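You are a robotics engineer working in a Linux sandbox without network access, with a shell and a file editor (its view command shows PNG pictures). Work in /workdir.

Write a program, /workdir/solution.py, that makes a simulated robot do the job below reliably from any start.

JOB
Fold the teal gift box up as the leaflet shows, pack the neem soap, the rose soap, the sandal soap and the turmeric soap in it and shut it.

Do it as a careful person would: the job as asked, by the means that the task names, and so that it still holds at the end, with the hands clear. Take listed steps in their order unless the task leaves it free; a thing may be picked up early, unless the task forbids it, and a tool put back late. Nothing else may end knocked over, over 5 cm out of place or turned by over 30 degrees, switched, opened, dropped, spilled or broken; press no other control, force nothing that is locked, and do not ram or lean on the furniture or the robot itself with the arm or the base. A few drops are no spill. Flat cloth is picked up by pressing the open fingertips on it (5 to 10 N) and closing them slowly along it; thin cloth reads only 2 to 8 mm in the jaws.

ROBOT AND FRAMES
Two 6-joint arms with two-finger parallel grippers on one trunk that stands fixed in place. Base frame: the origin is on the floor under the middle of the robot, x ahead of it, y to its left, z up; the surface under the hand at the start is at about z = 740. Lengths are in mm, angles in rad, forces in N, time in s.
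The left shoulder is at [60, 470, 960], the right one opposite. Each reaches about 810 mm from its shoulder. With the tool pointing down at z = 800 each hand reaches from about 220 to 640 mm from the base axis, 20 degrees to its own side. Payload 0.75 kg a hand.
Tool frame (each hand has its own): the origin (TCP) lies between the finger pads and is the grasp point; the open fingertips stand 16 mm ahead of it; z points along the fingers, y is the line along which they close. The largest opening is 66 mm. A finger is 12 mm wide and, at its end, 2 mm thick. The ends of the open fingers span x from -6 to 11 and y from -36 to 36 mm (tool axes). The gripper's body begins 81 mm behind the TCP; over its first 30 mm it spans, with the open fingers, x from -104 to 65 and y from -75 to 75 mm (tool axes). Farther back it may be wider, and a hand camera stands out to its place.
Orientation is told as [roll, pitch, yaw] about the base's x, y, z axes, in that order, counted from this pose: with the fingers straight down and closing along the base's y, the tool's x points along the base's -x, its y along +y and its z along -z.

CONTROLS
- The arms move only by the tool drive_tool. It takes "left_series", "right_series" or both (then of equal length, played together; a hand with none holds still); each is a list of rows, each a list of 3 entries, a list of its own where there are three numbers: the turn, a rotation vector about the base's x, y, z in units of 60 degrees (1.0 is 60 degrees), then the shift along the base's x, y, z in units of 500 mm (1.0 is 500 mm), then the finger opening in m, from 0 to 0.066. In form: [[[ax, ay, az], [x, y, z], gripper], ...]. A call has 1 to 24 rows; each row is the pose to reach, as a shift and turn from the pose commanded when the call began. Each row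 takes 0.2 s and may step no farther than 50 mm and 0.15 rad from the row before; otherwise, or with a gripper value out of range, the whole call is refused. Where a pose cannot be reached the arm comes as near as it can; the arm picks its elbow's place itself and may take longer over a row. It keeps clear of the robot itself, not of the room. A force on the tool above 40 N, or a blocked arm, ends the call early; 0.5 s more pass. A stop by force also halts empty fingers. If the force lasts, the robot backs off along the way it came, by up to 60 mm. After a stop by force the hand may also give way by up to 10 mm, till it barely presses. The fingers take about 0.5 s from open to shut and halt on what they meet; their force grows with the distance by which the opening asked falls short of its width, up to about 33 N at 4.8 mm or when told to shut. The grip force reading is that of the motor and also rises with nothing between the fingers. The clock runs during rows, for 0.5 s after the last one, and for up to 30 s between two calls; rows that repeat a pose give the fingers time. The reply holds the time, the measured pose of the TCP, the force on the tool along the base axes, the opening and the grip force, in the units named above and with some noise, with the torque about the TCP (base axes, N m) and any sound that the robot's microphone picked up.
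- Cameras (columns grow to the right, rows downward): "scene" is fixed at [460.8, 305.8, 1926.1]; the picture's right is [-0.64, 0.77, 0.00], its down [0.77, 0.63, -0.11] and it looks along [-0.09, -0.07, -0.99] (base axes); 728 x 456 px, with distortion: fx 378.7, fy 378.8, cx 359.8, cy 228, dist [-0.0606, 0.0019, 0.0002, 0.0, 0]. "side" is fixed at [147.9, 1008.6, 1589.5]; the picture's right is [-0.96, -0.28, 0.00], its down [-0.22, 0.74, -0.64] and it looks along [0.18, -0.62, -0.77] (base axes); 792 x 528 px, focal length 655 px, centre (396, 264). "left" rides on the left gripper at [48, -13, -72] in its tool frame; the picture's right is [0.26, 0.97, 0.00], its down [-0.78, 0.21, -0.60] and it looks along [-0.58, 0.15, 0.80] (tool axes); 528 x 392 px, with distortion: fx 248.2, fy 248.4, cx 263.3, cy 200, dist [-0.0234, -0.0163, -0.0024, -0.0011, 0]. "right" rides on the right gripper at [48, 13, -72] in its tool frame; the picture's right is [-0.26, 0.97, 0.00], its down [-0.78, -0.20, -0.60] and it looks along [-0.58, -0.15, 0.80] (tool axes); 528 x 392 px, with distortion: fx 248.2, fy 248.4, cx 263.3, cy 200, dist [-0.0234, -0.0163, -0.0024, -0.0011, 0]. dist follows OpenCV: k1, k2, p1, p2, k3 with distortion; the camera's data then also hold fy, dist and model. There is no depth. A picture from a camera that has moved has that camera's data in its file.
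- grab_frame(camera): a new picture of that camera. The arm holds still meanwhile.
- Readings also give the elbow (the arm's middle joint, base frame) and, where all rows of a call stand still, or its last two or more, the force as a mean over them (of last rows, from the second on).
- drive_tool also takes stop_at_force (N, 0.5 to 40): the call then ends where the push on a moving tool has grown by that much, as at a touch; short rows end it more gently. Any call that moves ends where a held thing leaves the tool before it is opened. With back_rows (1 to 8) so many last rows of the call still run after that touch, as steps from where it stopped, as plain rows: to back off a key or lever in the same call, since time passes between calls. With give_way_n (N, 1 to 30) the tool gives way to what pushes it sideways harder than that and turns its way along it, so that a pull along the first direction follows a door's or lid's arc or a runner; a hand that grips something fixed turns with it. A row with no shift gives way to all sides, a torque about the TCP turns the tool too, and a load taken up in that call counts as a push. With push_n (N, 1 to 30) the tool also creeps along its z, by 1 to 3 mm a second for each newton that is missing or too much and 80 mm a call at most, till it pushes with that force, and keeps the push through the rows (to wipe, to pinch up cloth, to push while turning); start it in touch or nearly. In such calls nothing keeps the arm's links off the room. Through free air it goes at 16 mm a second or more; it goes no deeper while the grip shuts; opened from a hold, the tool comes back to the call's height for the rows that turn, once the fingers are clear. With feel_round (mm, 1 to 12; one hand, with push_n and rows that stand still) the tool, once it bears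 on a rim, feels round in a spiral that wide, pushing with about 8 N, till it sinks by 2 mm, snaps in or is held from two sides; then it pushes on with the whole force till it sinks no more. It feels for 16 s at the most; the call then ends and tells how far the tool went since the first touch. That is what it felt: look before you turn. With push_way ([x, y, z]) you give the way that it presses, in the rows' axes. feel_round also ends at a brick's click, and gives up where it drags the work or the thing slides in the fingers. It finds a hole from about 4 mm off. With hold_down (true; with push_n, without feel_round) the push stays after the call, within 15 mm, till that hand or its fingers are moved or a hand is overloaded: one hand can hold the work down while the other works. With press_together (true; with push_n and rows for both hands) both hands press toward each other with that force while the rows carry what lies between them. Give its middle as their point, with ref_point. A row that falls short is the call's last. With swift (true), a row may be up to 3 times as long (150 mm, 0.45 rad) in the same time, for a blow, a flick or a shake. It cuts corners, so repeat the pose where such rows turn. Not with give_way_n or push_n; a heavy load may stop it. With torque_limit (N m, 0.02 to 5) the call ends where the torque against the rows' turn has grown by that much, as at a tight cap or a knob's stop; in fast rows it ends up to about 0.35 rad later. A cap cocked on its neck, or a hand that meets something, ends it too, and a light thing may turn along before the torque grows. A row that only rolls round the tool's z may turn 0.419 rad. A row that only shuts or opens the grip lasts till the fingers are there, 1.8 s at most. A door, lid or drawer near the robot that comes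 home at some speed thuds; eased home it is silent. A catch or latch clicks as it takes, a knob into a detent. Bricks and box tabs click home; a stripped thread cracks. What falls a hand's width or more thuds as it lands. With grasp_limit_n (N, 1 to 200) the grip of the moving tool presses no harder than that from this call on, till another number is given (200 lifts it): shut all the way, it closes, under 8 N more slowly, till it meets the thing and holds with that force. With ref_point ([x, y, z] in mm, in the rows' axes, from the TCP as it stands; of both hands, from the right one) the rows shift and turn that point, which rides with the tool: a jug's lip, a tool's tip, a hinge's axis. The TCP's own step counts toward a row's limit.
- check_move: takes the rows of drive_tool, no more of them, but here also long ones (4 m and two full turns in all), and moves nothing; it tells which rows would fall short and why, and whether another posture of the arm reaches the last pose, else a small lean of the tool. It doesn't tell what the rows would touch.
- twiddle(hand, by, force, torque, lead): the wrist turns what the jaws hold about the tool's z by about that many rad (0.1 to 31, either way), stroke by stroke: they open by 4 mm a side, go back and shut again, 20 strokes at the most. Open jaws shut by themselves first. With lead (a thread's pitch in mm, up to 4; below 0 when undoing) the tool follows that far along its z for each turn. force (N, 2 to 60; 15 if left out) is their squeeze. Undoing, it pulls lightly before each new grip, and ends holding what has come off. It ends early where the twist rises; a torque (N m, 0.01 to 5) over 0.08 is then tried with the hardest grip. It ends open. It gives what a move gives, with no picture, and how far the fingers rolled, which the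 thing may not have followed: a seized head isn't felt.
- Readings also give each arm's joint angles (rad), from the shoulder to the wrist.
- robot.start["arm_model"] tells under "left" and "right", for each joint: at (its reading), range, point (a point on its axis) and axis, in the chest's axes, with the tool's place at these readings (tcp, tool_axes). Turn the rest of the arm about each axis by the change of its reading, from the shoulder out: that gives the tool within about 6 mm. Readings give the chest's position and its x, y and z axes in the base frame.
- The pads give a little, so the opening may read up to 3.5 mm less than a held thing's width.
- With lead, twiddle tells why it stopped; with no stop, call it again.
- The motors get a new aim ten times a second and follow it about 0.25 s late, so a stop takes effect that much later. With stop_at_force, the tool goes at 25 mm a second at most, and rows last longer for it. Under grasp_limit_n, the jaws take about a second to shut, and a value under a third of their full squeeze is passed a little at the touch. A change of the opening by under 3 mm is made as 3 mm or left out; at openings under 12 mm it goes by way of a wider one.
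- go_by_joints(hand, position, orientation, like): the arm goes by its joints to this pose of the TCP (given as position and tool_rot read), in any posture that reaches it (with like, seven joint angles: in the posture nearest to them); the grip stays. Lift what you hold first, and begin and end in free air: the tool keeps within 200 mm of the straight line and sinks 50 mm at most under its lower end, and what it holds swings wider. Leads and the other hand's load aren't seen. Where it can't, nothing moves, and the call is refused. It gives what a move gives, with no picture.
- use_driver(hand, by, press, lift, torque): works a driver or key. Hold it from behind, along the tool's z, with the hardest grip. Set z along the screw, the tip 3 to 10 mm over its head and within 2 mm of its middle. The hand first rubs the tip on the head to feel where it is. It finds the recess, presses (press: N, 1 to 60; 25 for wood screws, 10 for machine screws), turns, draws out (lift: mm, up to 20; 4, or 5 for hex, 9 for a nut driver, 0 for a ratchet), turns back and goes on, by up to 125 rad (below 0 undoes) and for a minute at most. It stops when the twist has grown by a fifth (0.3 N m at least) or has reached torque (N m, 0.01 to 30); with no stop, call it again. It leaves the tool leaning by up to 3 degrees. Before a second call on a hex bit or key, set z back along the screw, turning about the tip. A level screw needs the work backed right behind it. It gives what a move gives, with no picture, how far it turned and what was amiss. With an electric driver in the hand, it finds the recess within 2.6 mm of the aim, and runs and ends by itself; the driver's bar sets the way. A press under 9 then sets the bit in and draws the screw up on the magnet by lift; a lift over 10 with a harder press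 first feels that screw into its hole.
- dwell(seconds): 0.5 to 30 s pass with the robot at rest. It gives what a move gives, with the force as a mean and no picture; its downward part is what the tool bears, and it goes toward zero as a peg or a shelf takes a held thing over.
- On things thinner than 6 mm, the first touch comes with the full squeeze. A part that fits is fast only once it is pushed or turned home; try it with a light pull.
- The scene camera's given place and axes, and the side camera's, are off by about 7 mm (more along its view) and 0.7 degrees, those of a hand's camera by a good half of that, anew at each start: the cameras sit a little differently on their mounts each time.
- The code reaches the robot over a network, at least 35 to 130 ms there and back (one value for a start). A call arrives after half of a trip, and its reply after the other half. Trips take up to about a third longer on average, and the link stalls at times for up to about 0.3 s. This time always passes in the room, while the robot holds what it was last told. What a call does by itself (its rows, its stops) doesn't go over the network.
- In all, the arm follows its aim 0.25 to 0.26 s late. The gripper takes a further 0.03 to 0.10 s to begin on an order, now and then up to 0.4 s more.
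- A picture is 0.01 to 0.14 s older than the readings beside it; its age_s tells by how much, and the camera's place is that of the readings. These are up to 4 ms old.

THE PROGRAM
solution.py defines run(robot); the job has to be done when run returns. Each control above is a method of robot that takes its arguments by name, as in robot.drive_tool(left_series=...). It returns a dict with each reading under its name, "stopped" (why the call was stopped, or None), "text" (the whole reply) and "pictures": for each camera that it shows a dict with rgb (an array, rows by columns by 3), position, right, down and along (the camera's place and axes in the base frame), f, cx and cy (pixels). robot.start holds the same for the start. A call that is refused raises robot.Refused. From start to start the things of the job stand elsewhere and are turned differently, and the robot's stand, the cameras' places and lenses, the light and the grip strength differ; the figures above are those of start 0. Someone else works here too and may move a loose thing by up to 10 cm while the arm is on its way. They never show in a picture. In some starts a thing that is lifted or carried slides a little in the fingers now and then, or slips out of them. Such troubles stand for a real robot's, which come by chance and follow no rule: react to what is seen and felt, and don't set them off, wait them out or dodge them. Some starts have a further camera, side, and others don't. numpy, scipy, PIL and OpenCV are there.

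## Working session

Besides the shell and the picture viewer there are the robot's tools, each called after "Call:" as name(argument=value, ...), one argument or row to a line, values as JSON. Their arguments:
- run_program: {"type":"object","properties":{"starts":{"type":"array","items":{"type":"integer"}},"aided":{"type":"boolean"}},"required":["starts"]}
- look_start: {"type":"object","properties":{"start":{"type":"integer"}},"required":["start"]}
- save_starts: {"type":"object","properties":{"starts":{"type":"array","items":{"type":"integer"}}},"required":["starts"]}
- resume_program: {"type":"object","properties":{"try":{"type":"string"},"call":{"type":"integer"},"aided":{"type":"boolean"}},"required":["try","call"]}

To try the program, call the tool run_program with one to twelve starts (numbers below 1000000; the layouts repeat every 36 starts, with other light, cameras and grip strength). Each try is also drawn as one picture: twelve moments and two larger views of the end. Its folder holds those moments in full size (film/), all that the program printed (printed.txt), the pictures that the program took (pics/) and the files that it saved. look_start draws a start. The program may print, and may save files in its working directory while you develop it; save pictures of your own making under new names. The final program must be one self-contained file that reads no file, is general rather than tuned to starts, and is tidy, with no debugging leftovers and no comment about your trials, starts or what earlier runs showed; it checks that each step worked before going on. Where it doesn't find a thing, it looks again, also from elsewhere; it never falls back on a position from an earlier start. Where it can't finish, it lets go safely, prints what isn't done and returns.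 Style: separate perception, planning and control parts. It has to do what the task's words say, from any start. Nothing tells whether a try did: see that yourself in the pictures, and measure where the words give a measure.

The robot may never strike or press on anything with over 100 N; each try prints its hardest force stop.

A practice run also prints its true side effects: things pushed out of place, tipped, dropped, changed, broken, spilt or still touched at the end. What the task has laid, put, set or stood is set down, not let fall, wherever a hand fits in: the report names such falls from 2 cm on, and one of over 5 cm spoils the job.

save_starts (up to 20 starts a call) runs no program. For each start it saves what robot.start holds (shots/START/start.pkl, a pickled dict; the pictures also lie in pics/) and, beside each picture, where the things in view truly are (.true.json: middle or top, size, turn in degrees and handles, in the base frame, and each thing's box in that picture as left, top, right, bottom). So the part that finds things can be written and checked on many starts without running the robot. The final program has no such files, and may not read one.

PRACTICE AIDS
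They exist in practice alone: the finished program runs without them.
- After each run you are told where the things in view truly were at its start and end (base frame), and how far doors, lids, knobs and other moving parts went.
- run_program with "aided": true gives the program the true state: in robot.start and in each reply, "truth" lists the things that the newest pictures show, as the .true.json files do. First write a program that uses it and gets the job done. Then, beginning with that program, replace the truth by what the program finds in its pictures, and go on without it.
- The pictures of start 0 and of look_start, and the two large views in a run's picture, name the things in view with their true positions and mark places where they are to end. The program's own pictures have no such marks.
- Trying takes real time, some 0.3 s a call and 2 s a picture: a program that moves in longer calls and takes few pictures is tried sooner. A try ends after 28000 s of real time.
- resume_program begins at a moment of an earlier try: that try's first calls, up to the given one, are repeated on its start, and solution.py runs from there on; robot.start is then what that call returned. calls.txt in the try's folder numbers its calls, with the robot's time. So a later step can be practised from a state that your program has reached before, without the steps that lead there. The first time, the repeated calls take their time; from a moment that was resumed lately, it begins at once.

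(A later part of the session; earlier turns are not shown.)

```bash
cd /workdir; sed -n 290,561p src/f_job.py
```

```text
        self.fold('left side', 'left', self.box.pose, 85, 153)
        self.fold('right side', 'right', FOR_RIGHT_SIDE, 85, 153)

    def fold_lid_edges(self):
        self.fold('right wing', 'left', FOR_RIGHT_WING, 90, 160)
        self.fold('left wing', 'left', FOR_LEFT_WING, 40, 88)
        self.fold('flap', 'left', FOR_LEFT_WING, 40, 88)

    # ---- The ears

    def fold_ears(self):
        holds = {'right': holding_options('left', 185, 20, 9), 'left': holding_options('right', -145, -25, 9)}
        for _ in range(8):
            todo = {side: [name for name in names if self.box.angles[name] < 74] for side, names in EARS.items()}
            steps = {side: [holds[side]] + [ear_options(name, self.box.angles, side) for name in names]
                     for side, names in todo.items() if names}
            if not steps:
                return
            side = next(iter(steps))
            hold, *options = self.ready(sum(steps.values(), []), FOR_FRONT)
            if not self.attempt(self.turn_ears, hold, dict(zip(todo[side], options))):
                self.look(self.as_before(*todo[side]))
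        raise Unfinished('the ears do not stay in')

    def turn_ears(self, hold, options):
        self.take(hold.side)
        holder = self.hold(hold)
        for name, option in options.items():
            arm, start = self.take(option.side, alone=False), self.box.angles[name]
            there, back = (ear_ways(name, self.box.angles, option.choice, np.linspace(a, b, int(abs(b - a) / 8) + 2), upright)
                           for a, b, upright in ((start, 152, False), (152, 92, True)))
            self.grip(arm, there[0], 14, 38)
            arm.follow(self.placed(there[1:]), spin=0.145)
            self.link.wait(3)
            arm.follow(self.placed(back[1:]), spin=0.145)
            arm.let_go()
            self.look({name: 86, **self.as_before(PANELS[name].parent)})
        holder.lift()

    # ---- The front wall

    def front_is_locked(self):
        return self.box.angles['front wall'] > 77 and self.angle('inner wall') > 145

    def fold_front(self):
        self.fold('inner wall', 'right', FOR_FRONT, 52, 115)
        for again in range(6):
            is_lying = self.box.angles['front wall'] < 16
            hold, rolling, seating, *raising = self.ready(front_steps(self.box.angles)[:3 + is_lying], FOR_FRONT)
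            if again or self.box.angles['front wall'] < 72:
                self.attempt(self.roll_front, hold, rolling.choice, raising)
                self.look(ROLLED, *SPRUNG, self.as_before(*LOCKED))
            for tries in range(3):
                if self.box.angles['front wall'] < 72:
                    break
                is_home = self.attempt(self.lock_front, rolling.choice, seating.ways[0]) or tries == 2
                self.look(LOCKED, *SPRUNG)
                if is_home and self.front_is_locked() and self.link.clicks >= (1 if again else 2):
                    return
        raise Unfinished('the inner wall does not lock')

    def roll_front(self, hold, roller, raising):
        """Stands the front wall up and rolls the inner wall over it, till its tabs stand on the base."""
        self.take(hold.side)
        holder = self.hold(hold)
        for option in raising * 3:
            if self.box.angles['front wall'] < 16:
                self.raise_wall(self.take('right', alone=False), option.choice)
        arm, wall = self.take('right', alone=False), self.box.angles['front wall']
        self.hover(arm, roller.behind_wall(wall), 100)
        arm.reach(roller.behind_wall(wall).placed(self.box.pose))
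        arm.follow(self.placed(roller.standing(wall)), step=10)
        arm.follow(self.placed(roller.tucking()), jaw=3, step=4, spin=0.06, grasp_limit_n=200)
        arm.follow(self.placed([roller.astride(24, 3, -10)._replace(push=-6 * UP)]), step=3)
        arm.relax()
        for pull in (4, 14):   # where the tabs scrape hard on the base, the arm helps the inner finger
            if arm.width() > 15:
                arm.follow([arm.aim().shifted(turn(UP, self.box.pose[2]) @ X * -pull).opened(0)] * 3)
        arm.follow([arm.measured().opened(0)])
        arm.slide_down(10)
        arm.let_go(max(30, arm.width() + 14), 80)
        self.park('right')
        holder.rock_off()
        holder.lift()

    def raise_wall(self, arm, flip):
        up, back = wall_raising_ways(self.box.angles, flip)
        self.grip(arm, up[0], 20)
        arm.follow(self.placed(up[1:]))
        self.link.wait(2)
        arm.follow(self.placed(back))
        arm.let_go(32)
        self.look({'front wall': 21}, {'front wall': 10})

    def lock_front(self, roller, seating):
        """Squeezes both walls together, slides the fingers down them till the tabs click in, and presses them home."""
        arm, astride = self.take('right'), roller.way(-10, 12, 0, 26)
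        self.hover(arm, astride, 75)
        arm.reach(astride.placed(self.box.pose))
        arm.pinch(200)
        arm.slide_down(15)
        arm.let_go(26, 70)
        arm.travel(seating.placed(self.box.pose), 70)
        arm.press(seating.placed(self.box.pose))
        arm.lift(40)

    # ---- The soaps

    def pack_soaps(self):
        places = [[Option('right', [soap_way(vec(u, v + off, CARD), 90, flip, 44)], flip) for flip in FLIPS]
                  for u, v, off in SOAP_PLACES]
        self.look_for_tray()
        goal = self.planner.tray_place(self.tray, [(FOR_SOAPS, self.box.angles)], 25, 490)
        self.ready(places, FOR_SOAPS, also_clear_of=[goal])
        self.move_tray(goal)
        for _ in range(3):
            for name, options, spot in zip(SOAP_HUES, places, SOAP_PLACES):
                self.pack(name, options, spot)
            if all(is_packed(self.look_for_soap(name), self.box.pose) for name in SOAP_HUES):
                return
        raise Unfinished('the soaps do not stay in the box')

    def pack(self, name, options, spot):
        """Takes a soap to its place from wherever it lies; in the end, anywhere in the box will do."""
        for tries in range(6):
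            soap = self.look_for_soap(name)
            if is_packed(soap, self.box.pose) and (tries > 2 or is_in_its_place(soap, self.box.pose, spot)):
                return
            self.attempt(self.carry_soap, name, soap, self.ready([options], FOR_SOAPS)[0].ways[0], spot[2])
            self.look()
        raise Unfinished(f'the {name} is not in the box')

    def look_for_soap(self, name):
        for x, y, height in LOOKOUTS:
            pose, clearness = find_soap(self.eyes.views(self.pictures), name, TRAY_FLOOR)
            if clearness.max() > SOAP_SEEN:
                return pose
            self.pictures = self.pictures_from({'right': [watching_way(x, -y, height, target) for target in (self.tray, self.box.pose)]})
        raise Unfinished(f'the {name} is not to be seen')

    def carry_soap(self, name, soap, down, off):
        arm, along = self.take('right'), off * np.sign(down.R[1, 0])
        gap = 47 if is_packed(soap, self.box.pose) else 56
        arm.travel(picking_way(soap, along, gap), 110)
        closer, clearness = find_soap(self.eyes.views(self.eyes.shoot('scene', 'right')), name, TRAY_FLOOR)
        if clearness.max() < SOAP_SEEN or np.linalg.norm((closer - soap)[:2]) > 15:
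            raise Blocked('the soap has been moved')
        arm.reach(picking_way(closer, along, gap).shifted(UP * 35), tries=1)
        arm.reach(picking_way(closer, along, gap))
        arm.pinch(14)
        down = down.placed(self.box.pose).opened(0)
        for move in (lambda: arm.travel(down, 74), lambda: arm.reach(down.shifted(UP * 25)), lambda: arm.follow([down], step=10)):
            if arm.width() < 15:
                raise Blocked('the soap is not in the fingers')
            move()
        arm.follow([down.opened(45)] * 2 + [down.opened(45).backed(60)])

    # ---- The lid

    def lid_angle(self):
        """The lid's angle to the table: 180 when it is shut."""
        return self.box.angles['back wall'] + self.box.angles['lid']

    def wings_are_in(self):
        return self.lid_angle() > 140 and min(self.box.angles['left wing'], self.box.angles['right wing']) > 68

    def lid_is_down(self, least=168):
        return self.lid_angle() > least and self.wings_are_in() and self.box.angles['flap'] > 60

    def shut_lid(self):
        for _ in range(9):
            is_down, guesses = self.lid_is_down(), [SHUT, *AJAR]
            if is_down:
                self.attempt(self.press_lid)
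            elif self.wings_are_in():
                self.attempt(self.tuck_flap)
            elif self.box.angles['back wall'] > 19:
                self.ready(lid_steps(self.box.angles)[:2], FOR_LID)
                self.attempt(self.close_lid)
            else:
                self.attempt(self.raise_lid, self.ready(lid_steps(self.box.angles), FOR_LID)[2].choice)
                guesses = RAISED
            self.look(*guesses, self.as_before(*guesses[0]))
            if is_down and self.lid_is_down():
                return
        raise Unfinished('the lid does not stay shut')

    def bear_on(self, way, height):
        arm = self.take('right')
        self.hover(arm, way, height)
        arm.press(way.placed(self.box.pose))
        return arm

    def raise_lid(self, flip):
        holder, arm = self.bear_on(soap_holding_way(), 80), self.take('left', alone=False)
        up, back = lid_raising_ways(self.box.angles, flip)
        self.grip(arm, up[0], 20)
        arm.follow(self.placed(up[1:]), step=20)
        self.link.wait(3)
        arm.follow(self.placed(back), step=20)
        arm.let_go(40)
        holder.lift()

    def close_lid(self):
        right, left = self.bear_on(front_holding_way(), 80), self.take('left', alone=False)
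        taken, *parts = map(self.placed, lid_lowering_ways(self.box.angles['back wall'], self.box.angles['lid']))
        left.travel(taken[0], max(190, self.box.height() + 15))
        left.reach(taken[0])
        for part in parts:
            left.follow(part, step=12)
            taken += part
            if left.lag() > 11:
                left.follow(taken[::-1])
                raise Blocked('a wing has caught on a side')
        left.follow(self.placed(wing_leaving_ways()), step=12)
        right.follow(self.placed(front_leaving_ways()))
        self.park('right')
        if not (self.eyes.locate(self.eyes.shoot(*CAMERAS), [HALF_DOWN]) and self.wings_are_in()):
            raise Blocked('the wings have not gone in')
        self.tuck_flap()

    def tuck_flap(self):
        """The right hand takes the springy lid over; the left one backs the box while the flap goes in."""
        right, left = self.take('right', alone=False), self.take('left', alone=False)
        tucking, pressing = flap_tucking_ways(self.lid_angle() - 90, self.box.angles['flap'])
        before, above, on_flap = self.placed(flap_reaching_ways(tucking[0]))
        right.travel(before, self.box.height() + 20)
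        right.reach(above)
        right.follow([on_flap])
        self.box.pose[:2] = place(self.box.pose, -6 * X)[:2]   # the backing fingers push the box a little
        over, beyond, near, behind = self.placed(backing_ways())
        left.travel(over, 110)
        left.follow([beyond])
        left.reach(near)
        left.follow([behind], step=4)
        right.follow(self.placed(tucking), step=8)
        if right.lag() > 11:
            raise Blocked('the flap has caught on the front wall')
        right.follow(self.placed(pressing), step=8)
        self.link.wait(5)
        right.lift(100)
        left.follow([left.aim().backed(100)])

    def press_lid(self):
        right = self.bear_on(lid_pressing_way(), 100)
        self.link.wait(3)
        right.lift()

    # ---- Tidying up

    def tidy_up(self):
        self.look_for_tray()
        for _ in range(3):
            poses = np.c_[place(self.box.pose, np.arange(0, 260, 10)[:, None] * X)[:, :2], np.full(26, self.box.pose[2])]
            clear = self.planner.clearance(poses, self.box.angles, np.linspace(self.tray, self.home, 5))
            if clear[0] > 8:
                break
            self.attempt(self.push_box, poses[np.argmax(np.minimum(clear, 20))])
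            self.look()
        self.move_tray(self.home)
        if not self.lid_is_down(164):
            raise Unfinished('the lid is not down')

    def push_box(self, goal):
        options = [Option('right', [box_pushing_way(flip)], None) for flip in FLIPS]
        way = max(options, key=lambda option: self.planner.comfort(option, [self.box.pose, goal]).min()).ways[0]
        arm = self.take('right')
        self.hover(arm, way.shifted(X * -15), 70)
        arm.reach(way.shifted(X * -15).placed(self.box.pose))
        arm.follow([way.placed(goal)], step=10)
        self.box.pose = goal
        arm.follow([arm.aim().backed(APPROACH)])
```

```bash
cd /workdir; cat src/e_control.py
```

```text
# ======================================================================================
# Arm control
# ======================================================================================

class Blocked(Exception):
    """A move cannot go on: the hand has met something, the place is out of reach, or the work has moved."""


class Link:
    """The robot, its arms and its latest readings."""

    def __init__(self, robot):
        self.robot, self.readings, self.clicks = robot, robot.start, 0
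        self.arms = {side: Arm(self, side) for side in SHOULDER}

    def wait(self, seconds):
        self.readings = self.robot.dwell(seconds=seconds)

    def play(self, arm, steps, **options):
        """Sends an arm its steps of (joints, opening, push); goes on where only a grip has lost touch."""
        while steps:
            rows, states = arm.rows(steps)
            try:
                self.readings = self.robot.drive_tool(**options, **{arm.side + '_series': rows})
            except self.robot.Refused as why:
                raise Blocked(why) from why
            self.clicks += self.readings['text'].count('click')
            why = self.readings['stopped'] or ('out of reach' if 'out of reach' in self.readings['text'] else None)
            if why:
                self.recover(arm)
                if 'left the tool' not in why:
                    raise Blocked(why)
                done = int(np.argmin([np.abs(q - arm.state.q).sum() for q, _, _ in steps[:len(states)]]))
            else:
                done, (arm.commanded, arm.state) = len(states), states[-1]
            steps = steps[done:]

    def recover(self, moved):
        """A stop ends the commands of both arms, so a hand that was holding the box down presses anew."""
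        moved.state = moved.state._replace(gap=min(WIDEST, moved.width()))
        moved.relax(slack=bool(self.readings['stopped']))
        if self.readings['stopped']:
            other = self.arms[OTHER[moved.side]]
            push = other.state.push
            other.relax(slack=True)
            if push.any():
                other.follow([other.aim()._replace(push=push)])


class Arm:
    """One arm, commanded in true coordinates, ahead of its joints' play, sag and give."""
    PLAY = vec(3, 16, 8, 2, 4.5, 3.5) / 1000        # rad
    SAG = vec(0, 3.2, 1.1, 8, 3, 0) / 1000          # rad per N m of its own weight
    STIFFNESS = vec(105, 245, 280, 30, 80, 12)      # N m per rad
    ROLL_END = JOINT_HIGH[5] - 0.05
    State = namedtuple('State', 'q heading gap push')

    def __init__(self, link, side):
        self.link, self.side, self.flaws = link, side, Flaws(side)
        self.state = self.State(self.joints(), np.zeros(6), min(WIDEST, self.width()), np.zeros(3))
        self.relax()

    def width(self):
        return self.link.readings[self.side + '_width']

    def grip_force(self):
        return self.link.readings[self.side + '_grip_force']

    def joints(self):
        """Joint readings, worked back from the tool's pose, which is told more finely."""
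        readings = self.link.readings
        fine = inverse(self.side, vec(*readings[self.side + '_position']), tool_axes(readings, self.side))
        coarse = np.delete(readings[self.side + '_joint angles'], 2) * JOINT_SIGNS[self.side]
        return fine if np.abs(fine - coarse).max() < 0.05 else coarse

    def measured(self):
        return Way(*self.flaws.forward(self.joints()), self.width())

    def aim(self):
        return Way(*self.flaws.forward(self.state.q), self.state.gap, self.state.push)

    def lag(self):
        return np.linalg.norm(self.measured().p - self.aim().p)

    def joints_for(self, p, R, roll):
        """Joints for one pose or many, coming from a roll of the wrist; at the end of its travel the wrist stays behind."""
        q = self.flaws.inverse(p, R)
        q[..., 5] = np.clip(roll + (q[..., 5] - roll + np.pi) % (2 * np.pi) - np.pi, -self.ROLL_END, self.ROLL_END)
        return q

    def solve(self, way, roll=0.0):
        q = self.joints_for(way.p, way.R, roll)
        if joint_margin(q) < 0.01:
            raise Blocked('out of reach')
        return q

    def command(self, state):
        p, R, points, directions = chain(self.side, state.q)
        masses = ((0.8, points[1:3].mean(0), 2), (0.75, points[2:4].mean(0), 3), (1.0, points[3] + R[:, 2] * 85, 6))

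        def torques(force, at):
            return (directions * np.cross((at - points) / 1000, force)).sum(1)

        weight = sum(torques(-9.81 * mass * UP, at) * (np.arange(6) < borne_by) for mass, at, borne_by in masses)
        return (state.q - self.SAG * weight + self.PLAY * state.heading
                + torques(state.push, p + R @ TIP) / self.STIFFNESS)

    def relax(self, slack=False):
        """Take the present pose for the one that was aimed at; slack joints stand in the middle of their play."""
        self.state = self.state._replace(q=self.joints(), push=np.zeros(3))
        self.commanded = self.command(self.state._replace(heading=np.zeros(6)) if slack else self.state)

    def rows(self, steps):
        """The rows of one call, and the command and the state after each step that they take."""
        origin, start = forward(self.side, self.commanded)
        rows, states, state, last = [], [], self.state, self.commanded
        for q, gap, push in steps:
            state = self.State(q, np.clip(state.heading + (q - state.q) / 0.0015, -1, 1), gap, push)
            command = self.command(state)
            parts = ways_between(*(Way(*forward(self.side, joints), gap) for joints in (last, command)), 46, 0.14)
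            if rows and len(rows) + len(parts) > 24:
                break
            rows += [[(turn_between(start, way.R) / (np.pi / 3)).tolist(), ((way.p - origin) / 500).tolist(),
                      float(np.clip(gap, 0, WIDEST)) / 1000] for way in parts]
            last = command
            states.append((command, state))
        return rows, states

    def follow(self, ways, step=30.0, spin=0.11, jaw=100.0, **options):
        """Go straight from way to way, by at most so many mm, rad and mm of opening a row."""
        steps, q = [], self.state.q
        for a, b in zip([self.aim(), *ways], ways):
            for way in ways_between(a, b, step, spin, jaw):
                q = self.solve(way, q[5])
                steps.append((q, way.gap, way.push))
        self.link.play(self, steps, **options)

    def reach(self, way, tolerance=0.7, tries=2):
        """Go to a way through free air, and mend what is left of the error."""
        for _ in range(tries):
            self.relax()
            self.follow([way])
            if self.lag() < tolerance:
                break

    def travel(self, way, height):
        """Rise, and swing by the joints to above a way, with the fingertips so high over the table."""
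        def going_up(w, q):
            """Joints on the way up from w, drawing in where the arm is too short."""
            yield q
            top = max(w.p[2], TABLE + height + TIP[2])
            inward = unit((SHOULDER[self.side] - w.p) * (1, 1, 0))
            for z in np.linspace(w.p[2], top, int((top - w.p[2]) / 35) + 2)[1:]:
                joints = self.joints_for(vec(*w.p[:2], z) + np.arange(0, 200, 5)[:, None] * inward, w.R, q[5])
                if joint_margin(joints).max() > 0.02:
                    yield joints[np.argmax(joint_margin(joints) > 0.02)]

        self.relax()
        rise, fall = list(going_up(self.aim(), self.state.q)), list(going_up(way, self.solve(way)))
        count = int((np.abs(fall[-1] - rise[-1]) / vec(0.08, 0.08, 0.08, 0.13, 0.13, 0.13)).max()) + 1
        swing = [*np.linspace(rise[-1], fall[-1], count + 1)[1:], fall[-1]]
        self.link.play(self, [(q, self.state.gap, np.zeros(3)) for q in rise[1:]] + [(q, way.gap, np.zeros(3)) for q in swing])

    def get_to(self, way, height):
        """Travel with an empty hand; where that is broken off, draw back and try once more."""
        try:
            self.travel(way, height)
        except Blocked:
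            self.draw_back(self.state.gap, 25)
            self.travel(way, height)

    def draw_back(self, gap, distance):
        """Lets go and retreats: along the fingers if the arm can, else upwards, else up and away from the trunk."""
        for direction in (-self.aim().R[:, 2], UP, unit(UP + X)):
            with suppress(Blocked):
                self.relax()
                way = self.aim().opened(gap)
                return self.follow([way, way, way.shifted(direction * distance)], jaw=12)

    def pinch(self, force):
        self.follow([self.aim().opened(0)] * 3, jaw=8, grasp_limit_n=force)

    def slide_down(self, force):
        """Bears down on what is pinched, and eases the grip till the fingers slide."""
        self.relax()
        down = self.aim()._replace(gap=0, push=-force * UP)
        self.follow([down])
        self.follow([down] * 3, grasp_limit_n=8)
        self.relax()

    def let_go(self, gap=26.0, distance=APPROACH):
        way = self.aim().shifted(0).opened(gap)
        self.follow([way, way, way.backed(distance)], jaw=12)

    def press(self, way):
        """Come down on the way's point and bear on it with its push."""
        self.reach(way.shifted(UP * 4.5))
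        self.follow([way.shifted(UP * 0.5), way], step=3)

    def press_flat(self, way):
        """Press on something that lies flat on the table, and learn from the touch how high the hand truly is."""
        self.press(way)
        for _ in range(4):
            error = self.measured().p[2] - way.p[2] - 0.5
            if error > 8:
                raise Blocked('the hand has come down on something')
            self.flaws.shoulder[2] -= error
            if abs(error) < 0.9:
                return
            self.follow([way], step=3)

    def rock_off(self):
        """Eases a leaning fingertip towards upright where it stands, for it may have dug into the card."""
        way = self.aim()
        tip, axis = way.p + way.R @ TIP, np.cross(UP, way.R[:, 2])
        if np.linalg.norm(axis) > sin(30):
            self.follow([tips_at(tip + UP / 2, turn(unit(axis), angle) @ way.R, way.gap) for angle in (0, 8, 16, 24)])

    def lift(self, by=70.0):
        way = self.aim()
        self.follow([way.shifted(UP * 3), way.shifted(UP * by)])
```

Call:
resume_program(
  try="096_start27",
  call=692,
  aided=true,
)

```text
start 27: the program ran to its end; ended at 1631 s after 136 calls; force stops 0; side effects: soap dish was pushed out of place; picture: runs/102_start27/film.png
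truly, at the start (base frame, mm): teal gift box middle [310.0, 192.0, 741.0], turned -85.0 degrees; neem soap middle [394.0, -195.0, 754.0], turned 115.0 degrees; teal gift box inside top [312.0, 192.0, 743.0], turned -85.0 degrees; rose soap middle [472.0, -163.0, 754.0], turned 110.0 degrees; sandal soap middle [355.0, -98.0, 754.0], turned 108.0 degrees; turmeric soap middle [433.0, -67.0, 754.0], turned 114.0 degrees; guest soap tray middle [413.0, -131.0, 747.0], turned 22.0 degrees; teal gift box right side middle [322.0, 66.0, 741.0], turned to 0.0 degrees (shut 90.0, open 0.0); teal gift box right back ear middle [412.0, 75.0, 741.0], turned to 0.0 degrees (shut 90.0, open 0.0); teal gift box back wall middle [400.0, 200.0, 741.0], turned to -0.0 degrees (shut 90.0, open 0.0); teal gift box right front ear middle [230.0, 58.0, 741.0], turned to -0.0 degrees (shut 90.0, open 0.0); teal gift box front wall middle [220.0, 183.0, 741.0], turned to -0.0 degrees (shut 90.0, open 0.0); teal gift box wall top middle [192.0, 180.0, 741.0], turned to -0.0 degrees (shut 90.0, open 0.0); teal gift box inner wall middle [166.0, 178.0, 741.0], turned to -0.0 degrees (shut 90.0, open 0.0); teal gift box right lid wing middle [499.0, 94.0, 741.0], turned to 0.0 degrees (shut 90.0, open 0.0); teal gift box lid middle [485.0, 208.0, 741.0], turned to -0.0 degrees (shut 90.0, open 0.0)
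truly, at the end (base frame, mm): neem soap middle [347.0, -45.0, 753.0], turned -178.0 degrees; teal gift box inside top [388.0, -28.0, 743.0], turned 2.0 degrees; sandal soap middle [344.0, 5.0, 753.0], turned -178.0 degrees; guest soap tray middle [491.0, -278.0, 747.0], turned 22.0 degrees; teal gift box wall top middle [390.0, -93.0, 789.0], turned to 92.0 degrees (shut 90.0, open 0.0); teal gift box front wall middle [391.0, -96.0, 766.0], turned to 89.4 degrees (shut 90.0, open 0.0); teal gift box inner wall middle [390.0, -89.0, 766.0], turned to 87.2 degrees (shut 90.0, open 0.0); teal gift box lid flap middle [390.0, -85.0, 769.0], turned to 89.4 degrees (shut 90.0, open 0.0); teal gift box lid middle [387.0, -24.0, 789.0], turned to 90.7 degrees (shut 90.0, open 0.0); teal gift box right side middle [489.0, -25.0, 766.0], turned to 90.4 degrees (shut 90.0, open 0.0); teal gift box left lid wing middle [290.0, -31.0, 771.0], turned to 87.7 degrees (shut 90.0, open 0.0); teal gift box left side middle [286.0, -34.0, 766.0], turned to 89.5 degrees (shut 90.0, open 0.0)
truly, parts that move: teal gift box right side turns from 90 (shut) to 0 (open) degrees: 0 at the start, 0 to 90.4 on the way, 90.4 at the end; teal gift box right back ear turns from 90 (shut) to 0 (open) degrees: 0 at the start, 0 to 87.3 on the way, 87.3 at the end; teal gift box back wall turns from 90 (shut) to 0 (open) degrees: -0 at the start, -0 to 90.5 on the way, 89.5 at the end; teal gift box right front ear turns from 90 (shut) to 0 (open) degrees: -0 at the start, -0 to -0 on the way, -0 at the end; teal gift box front wall turns from 90 (shut) to 0 (open) degrees: -0 at the start, -0 to 90.5 on the way, 89.4 at the end; teal gift box wall top turns from 90 (shut) to 0 (open) degrees: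 -0 at the start, -0 to 92 on the way, 92 at the end; teal gift box inner wall turns from 90 (shut) to 0 (open) degrees: -0 at the start, -0 to 88.3 on the way, 87.2 at the end; teal gift box right lid wing turns from 90 (shut) to 0 (open) degrees: 0 at the start, 0 to 91.8 on the way, 91.5 at the end
DONE 828 1630.5
```

```bash
cd /workdir; cat runs/102_start27/log.txt | cut -c1-230
```

```text
resumed 096_start27 692
== shutting the lid
  close_lid
      706 L1957 l err [ 0. -4.  3.] w 66.0/65 g 0.1 F [15.  9. -1.] | [-7. -1.  1.] fw=90 wt=92 iw=87 bw=90 l=13 f=51 ls=89 lbe=90 lw=46 rs=90 rw=92
      710 L1957 l err [-3.  3.  2.] w 46.7/46 g 1.0 F [19. 10.  1.] | [-7. -1.  1.] l=15 lw=100
      714 L1957 l err [-3. -0.  3.] w 45.6/45 g 1.5 F [18.  7.  3.] | [-7. -1.  1.] l=38 lw=106
      718 L1957 l err [-3. -1.  3.] w 44.3/44 g 2.2 F [-5.  1.  5.] | [-7. -1.  1.] l=58
      722 L1962 l err [-1. -3.  5.] w 65.0/65 g 0.0 F [17. 10.  0.] | [-7. -1.  1.] l=56 f=49 lfe=90 lw=87
      726 L1963 r err [ 1. -1. -4.] w 0.0/0 g 5.2 F [  7. -12.  -7.] | [-7. -1.  1.]
731 t1502 look [397 -15  91] e [-1.1  0.8  0.1] 161/17  fw=88(89) wt=86(92) bw=88(90) l=58(56) f=36(49) ls=93(89) lbe=81(90) lw=98(87) rw=90 1.6s
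      736 pushed l err [-2. -4.  7.] w 65.0/65 g 0.1 F [12.  6.  3.] | [-5. -2.  2.] l=76
   blocked in close_lid on purpose
  free_hands
742 t1517 look [398 -18  93] e [-0.4  1.5  0.2] 244/5  wt=80(92) bw=54 l=40(43) f=52(49) ls=89(89) lw=59(59) rw=98(92) 4.0s
  close_lid
      755 L1957 l err [-0.  0.  1.] w 65.0/65 g 0.0 F [15.  7. -0.] | [-2. -0. -0.] bw=60 l=46 lbe=87 lw=59
      759 L1957 l err [-2.  6.  0.] w 46.7/47 g 1.8 F [17.  8. -0.] | [-2. -1. -0.] bw=62 lw=97
      763 L1957 l err [-2.  3.  1.] w 44.0/45 g 1.2 F [15.  5.  3.] | [-2. -1. -0.] bw=90 l=52 lbe=90 lw=100
      767 L1957 l err [-0.  3. -2.] w 44.2/44 g 2.0 F [2. 1. 3.] | [-2. -1. -0.] bw=86 l=67 f=42
      771 L1962 l err [-1.  1.  2.] w 65.5/65 g 0.2 F [17.  8.  1.] | [-2. -1. -0.] f=40 lw=87
      775 L1963 r err [-1.  3. -2.] w 0.0/0 g 7.7 F [  6. -12.  -8.] | [-2. -1. -0.]
780 t1566 look [398 -18  92] e [-1.1  1.5  0.1] 140/35  wt=12(92) bw=87(85) l=62(66) f=38(40) ls=95(89) lbe=81(89) lw=98(87) rw=90 1.7s
  tuck_flap
      787 L1976 r err [ 1. -1. -1.] w 57.1/57 g 0.0 F [-9.  9.  1.] | [-2. -1. -0.] f=49
      792 L1980 l err [ 0. -1. -2.] w 49.4/50 g 0.1 F [ 5. 10.  4.] | [ 4. -1. -0.]
      798 L1982 l err [ 4. -2.  1.] w 49.4/50 g 0.0 F [12. 10.  6.] | [-1. -1. -0.] f=55
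      802 L1983 r err [9. 2. 4.] w 28.0/27 g 4.4 F [-12.  16.   5.] | [-3. -1. -0.] bw=90 l=77 f=126
      806 L1986 r err [4. 1. 2.] w 43.0/44 g 0.8 F [-15.  16.   4.] | [-3. -2. -1.] l=90 f=91
      812 L1989 l err [ 4. -0. -4.] w 49.4/50 g 0.1 F [ -8. -13.  -7.] | [-3. -2. -1.]
817 t1608 look [398 -26  92] e [-1.8  0.5  0.2] 322/1  wt=12(92) iw=82(87) bw=86 l=88(90) f=91(90) lw=90(88) rw=90(92) 3.7s
  press_lid
828 t1630 look [398 -26  92] e [nan nan nan] 318/0  wt=76(92) bw=88 l=87(91) f=91(89) lw=80(88) rw=90 2.8s
```

```bash
cd /workdir; sed -n 270,460p src/d_plan.py
```

```text
    return [on_flap.shifted(vec(-50, 0, 35)), on_flap.shifted(UP * 20), on_flap]


def flap_tucking_ways(lid, flap):
    """Bends the flap well in and takes it down behind the inner wall; then leaves it there and presses the lid home."""
    lid, flap = np.clip(lid, 63, 72), np.clip(flap + 5, 20, 50)
    keys = [(lid, flap, 30, 0), (0.6 * lid + 21, 118, 30, 3.5), (73, 118, 29, 3.5), (80, 100, 17, 2),
            (81, 40, 22, 0), (92, 10, 22, 0)]
    ways = [flap_pushing_way(*stop) for stop in through(keys, 5)]
    return ways[:16], ways[16:]


def lid_pressing_way():
    """One finger on top of the front wall and the other on the lid, which it presses flush with that."""
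    return tips_at(vec(-49, 0, 52), axes(-UP, X), 26, push=-8 * UP)


def box_pushing_way(flip):
    """Open fingers against the front wall."""
    R = axes(vec(sin(35), 0, -cos(35)), flip * Y)
    return tips_at(vec(-68, 0, 28) - corner_lead(R, X), R, WIDEST)


def viewing_way(x, y, height, heading, lean):
    """The open hand at a place over the table, its camera looking along the heading."""
    ahead = turn(UP, heading) @ X
    return Way(vec(x, y, TABLE + height), axes(ahead * sin(lean) - UP * cos(lean), np.cross(UP, ahead)), WIDEST)


def watching_way(x, y, height, target):
    """The open hand at a place, its camera seeing the target through the gap between the fingers."""
    dx, dy = target[:2] - (x, y)
    slant = np.degrees(np.arctan2(np.hypot(dx, dy) + 48, height + 72))
    return viewing_way(x, y, height, np.degrees(np.arctan2(dy, dx)), np.clip(slant - 58, -22, 20))


def calibrating_ways(side):
    """Views of the blank in the middle of the table, from postures that tell the joints' errors apart."""
    s = sign(side)
    return [viewing_way(x, s * y, 150, s * heading, lean) for x, y, heading, lean in (
        (420, 160, -135, 25), (240, 160, -135, -25), (280, 80, -30, 25), (280, -40, 30, -25),
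        (460, 60, 30, 25), (480, 120, 120, -25))]


# Where the hands wait (x, y, height). The right arm stays low and stretched, for a drying rack hangs over it.
PARKING = {'left': (270, 400, 340), 'right': (470, -360, 260)}
LOOKOUTS = ((440, 220, 240), (330, 130, 220), (460, 100, 220))   # for the left hand; mirrored for the right


Option = namedtuple('Option', 'side ways choice farthest', defaults=[900.0])   # one manner of doing a step
FLIPS = (1, -1)   # the two ways round of a pair of fingers


def lever_options(name, side):
    reach = {'side': 35, 'wall': 15, 'wing': 12, 'flap': 40}[name[-4:]]
    levers = [Lever(name, along, flip) for along in (-reach, 0, reach) for flip in FLIPS]
    return [Option(side, lever.keys(), lever, 500) for lever in levers]


def ear_options(name, angles, side):
    stops = np.linspace(angles[name], 152, 6)
    return [Option(side, with_approach(ear_ways(name, angles, flip, stops)), flip) for flip in FLIPS]


def holding_options(side, u, lean, force):
    places = (0,) if 0 < u < 60 else (-30, 0, 30)
    return [Option(side, [holding_way(u, v, lean, flip, force), holding_way(u, v, min(lean, 25), flip, 0).shifted(UP * 70)], None)
            for flip in FLIPS for v in places]


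def front_steps(angles):
    """The options for holding the box down, rolling the front wall, pressing it home and, before all that, raising it."""
    return [holding_options('left', 48, 45, 16),
            [Option('right', Roller(flip).keys(), Roller(flip)) for flip in FLIPS],
            [Option('right', [seating_way(flip)], None) for flip in FLIPS],
            [Option('right', with_approach(wall_raising_ways(angles, flip)[0][::4]), flip) for flip in FLIPS]]


def lid_steps(angles):
    """The options for the right hand and the left one in shutting the lid and, before that, for raising it."""
    tucking = sum(flap_tucking_ways(61, 35), [])[::5]
    return [[Option('right', [soap_holding_way(), *front_leaving_ways(), *flap_reaching_ways(tucking[0]), *tucking], None)],
            [Option('left', sum(lid_lowering_ways(30, 1), [])[::3] + wing_leaving_ways()[::3] + backing_ways(), None)],
            [Option('left', with_approach(lid_raising_ways(angles, flip)[0][::5]), flip) for flip in FLIPS]]


def room_from_lid(way, angles):
    """How far a hand that comes down to a way stays from the edges of the lid, its wings and the flap."""
    edges = (footprint(angles, ('lid', 'flap', 'left wing', 'right wing')) - way.p) @ way.R
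    blocks = HAND_BLOCKS + [block((-27, 27), (-40, 40), (-72, 16))]
    return min(np.maximum(corners.min(0) - (0, 0, 999) - edges, edges - corners.max(0)).max(1).min() for corners in blocks)


class Planner:
    """Judges steps by the joint travel and the room that they leave to spare, and finds places for them."""
    AMPLE = 0.18

    def __init__(self, room):
        self.room = room

    def comfort(self, option, poses):
        poses = np.atleast_2d(poses)
        worst, roll = np.full(len(poses), 1.0), None
        for way in option.ways:
            p, R = place(poses, way.p), turn(UP, poses[:, 2]) @ way.R
            q = inverse(option.side, p, R)
            hand = p[:, None] + hand_points(max(way.gap, 30)) @ np.swapaxes(R, 1, 2)
            off_platform = np.maximum(hand[..., 0] - PLATFORM_FRONT, hand[..., 2] - PLATFORM_TOP)
            spare = [np.minimum(off_platform, self.room.off_stand(hand)).min(1) + 3,
                     option.farthest - np.linalg.norm((p - SHOULDER[option.side])[:, :2], axis=1)]
            if way.push.any():
                spare.append(self.room.on_table(p) - way.gap / 2)
            bent = np.nan_to_num(np.minimum(q[:, 2] - UPPER_ARM_BEND, q[:, 4]) - 0.22)   # elbow and wrist are not to be straight
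            worst = np.minimum.reduce([worst, joint_margin(q), bent, np.min(spare, 0) / 120])
            if roll is not None:   # the wrist cannot pass the end of its roll
                worst[np.abs(q[:, 5] - roll) > np.pi] = -1
            roll = q[:, 5]
        return worst

    def choose(self, options, pose, enough):
        """The easiest of the options with the box where it is, or None."""
        ease = [self.comfort(option, pose)[0] for option in options]
        return options[int(np.argmax(ease))] if max(ease) >= enough else None

    def clearance(self, poses, angles, trays):
        """Of the box at these poses, from trays, leaflet, the robot's platform and the table's edges."""
        poses, edges = np.atleast_2d(poses), footprint(angles)
        points = place(poses, edges)
        high = points[:, edges[:, 2] > PLATFORM_UNDERSIDE - TABLE - 8, 0]
        spare = [self.room.off_stand(points).min(1) - 10, self.room.on_table(poses) - 50,
                 high.min(1, initial=999) - PLATFORM_FRONT]
        return np.min(spare + [outside(points, tray, TRAY).min(1) for tray in trays], 0)

    def box_place(self, steps, angles, trays, usual, turnable=True):
        """A pose near the usual one at which each step has an easy option, and nothing is in the way."""
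        yaws = usual[2] + (np.arange(-40, 41, 5) if turnable else np.zeros(1))
        poses = block(np.arange(270, 461, 10), np.arange(-110, 331, 10), yaws)
        clear = self.clearance(poses, angles, trays)
        keep = clear >= min(12, clear.max())
        poses, clear = poses[keep], clear[keep]
        ease = np.min([np.max([self.comfort(option, poses) for option in options], 0) for options in steps], 0)
        away = np.linalg.norm((poses - usual) * (1, 1, 3), axis=1)
        return poses[np.argmax(1500 * np.minimum(ease, self.AMPLE) + 3 * np.minimum(clear, 25) - away)]

    def carrying(self, box, goal, trays):
        """A grip on a standing wall, and the poses through which it takes the box towards the goal."""
        angles, grips = box.angles, []
        for flip in (1, -1):
            for wall in ('left side', 'right side'):
                if angles[wall] > 55:
                    held = {**angles, wall: stood_up(angles[wall])}
                    grips += [grip_on(wall, held, u, sign(wall) * 127.5, -sign(wall) * Y, flip) for u in (-32, 0, 32)]
        room = np.minimum([room_from_lid(grip, angles) for grip in grips], 20)
        grips = [grip for grip, spare in zip(grips, room) if spare > room.max() - 5]
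        t = np.linspace(0, 1, 13)
        early, late = np.minimum(2 * t, 1), np.maximum(2 * t - 1, 0)
        paths = [box.pose + (goal - box.pose) * np.c_[shift, shift, spin]
                 for shift, spin in ((t, t), (early, t), (t, late), (t, early), (late, t))]
        path = max(paths, key=lambda poses: min(8, self.clearance(poses[1:], angles, trays).min()))
        options = [Option(side, [grip, grip.backed(APPROACH)], None) for side in SHOULDER for grip in grips]
        ease = np.array([np.minimum.accumulate(self.comfort(option, path)) for option in options])
        for option, row in zip(options, ease):   # the wrist cannot pass the end of its roll on the way
            ways = [option.ways[0].placed(pose) for pose in path]
            roll = inverse(option.side, np.array([w.p for w in ways]), np.array([w.R for w in ways]))[:, 5]
            row[1:][np.cumsum(np.abs(np.diff(roll)) > 2) > 0] = -1
        count = int((ease.max(0) >= np.clip(ease[:, 1].max(), 0.015, 0.05)).sum())
        if count < 2:
            raise Blocked('no hand can move the box')
        return options[int(np.argmax(ease[:, count - 1]))], path[:count]

    def tray_place(self, tray, boxes, room, farthest):
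        """A place near the tray's, within the right arm's reach, that leaves room for boxes (pose, angles)."""
        poses = block(np.arange(310, 721, 10), np.arange(-480, 0, 10), [tray[2]])
        poses = poses[(self.room.on_table(poses) >= 70) & (np.linalg.norm(poses[:, :2] - SHOULDER['right'][:2], axis=1) < farthest)]
        clear = outside(np.concatenate([place(pose, footprint(angles)) for pose, angles in boxes]), poses, TRAY).min(1)
        return poses[np.argmax(20 * np.minimum(clear, room) - np.linalg.norm(poses - tray, axis=1))]


def free_spot(tray, soaps):
    """The offset from the tray's middle, as small as may be, at which a finger has room between the soaps."""
    offsets = block(np.arange(-60, 61, 3), np.arange(-60, 61, 3), [0])
    room = np.min([outside(offsets + tray, soap, SOAP) for soap in soaps] + [np.full(len(offsets), 25)], 0)
    return offsets[np.argmax(np.minimum(room, 14) * 8 + room - 0.3 * np.linalg.norm(offsets, axis=1))]


def tray_way(pose, yaw_of_hand):
    """Shut fingers press on the middle of the tray, leaning outwards as far as the reach demands."""
    outward = (vec(*pose[:2], 0) - SHOULDER['right']) * (1, 1, 0)
    lean = np.interp(np.linalg.norm(outward), (540, 690), (0, 36))
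    R = axes(unit(outward) * sin(lean) - UP * cos(lean), turn(UP, yaw_of_hand) @ Y)
    return tips_at(vec(*pose[:2], TABLE + TRAY_FLOOR - 0.5), R, 0, push=-8 * UP, lowest=True)
```

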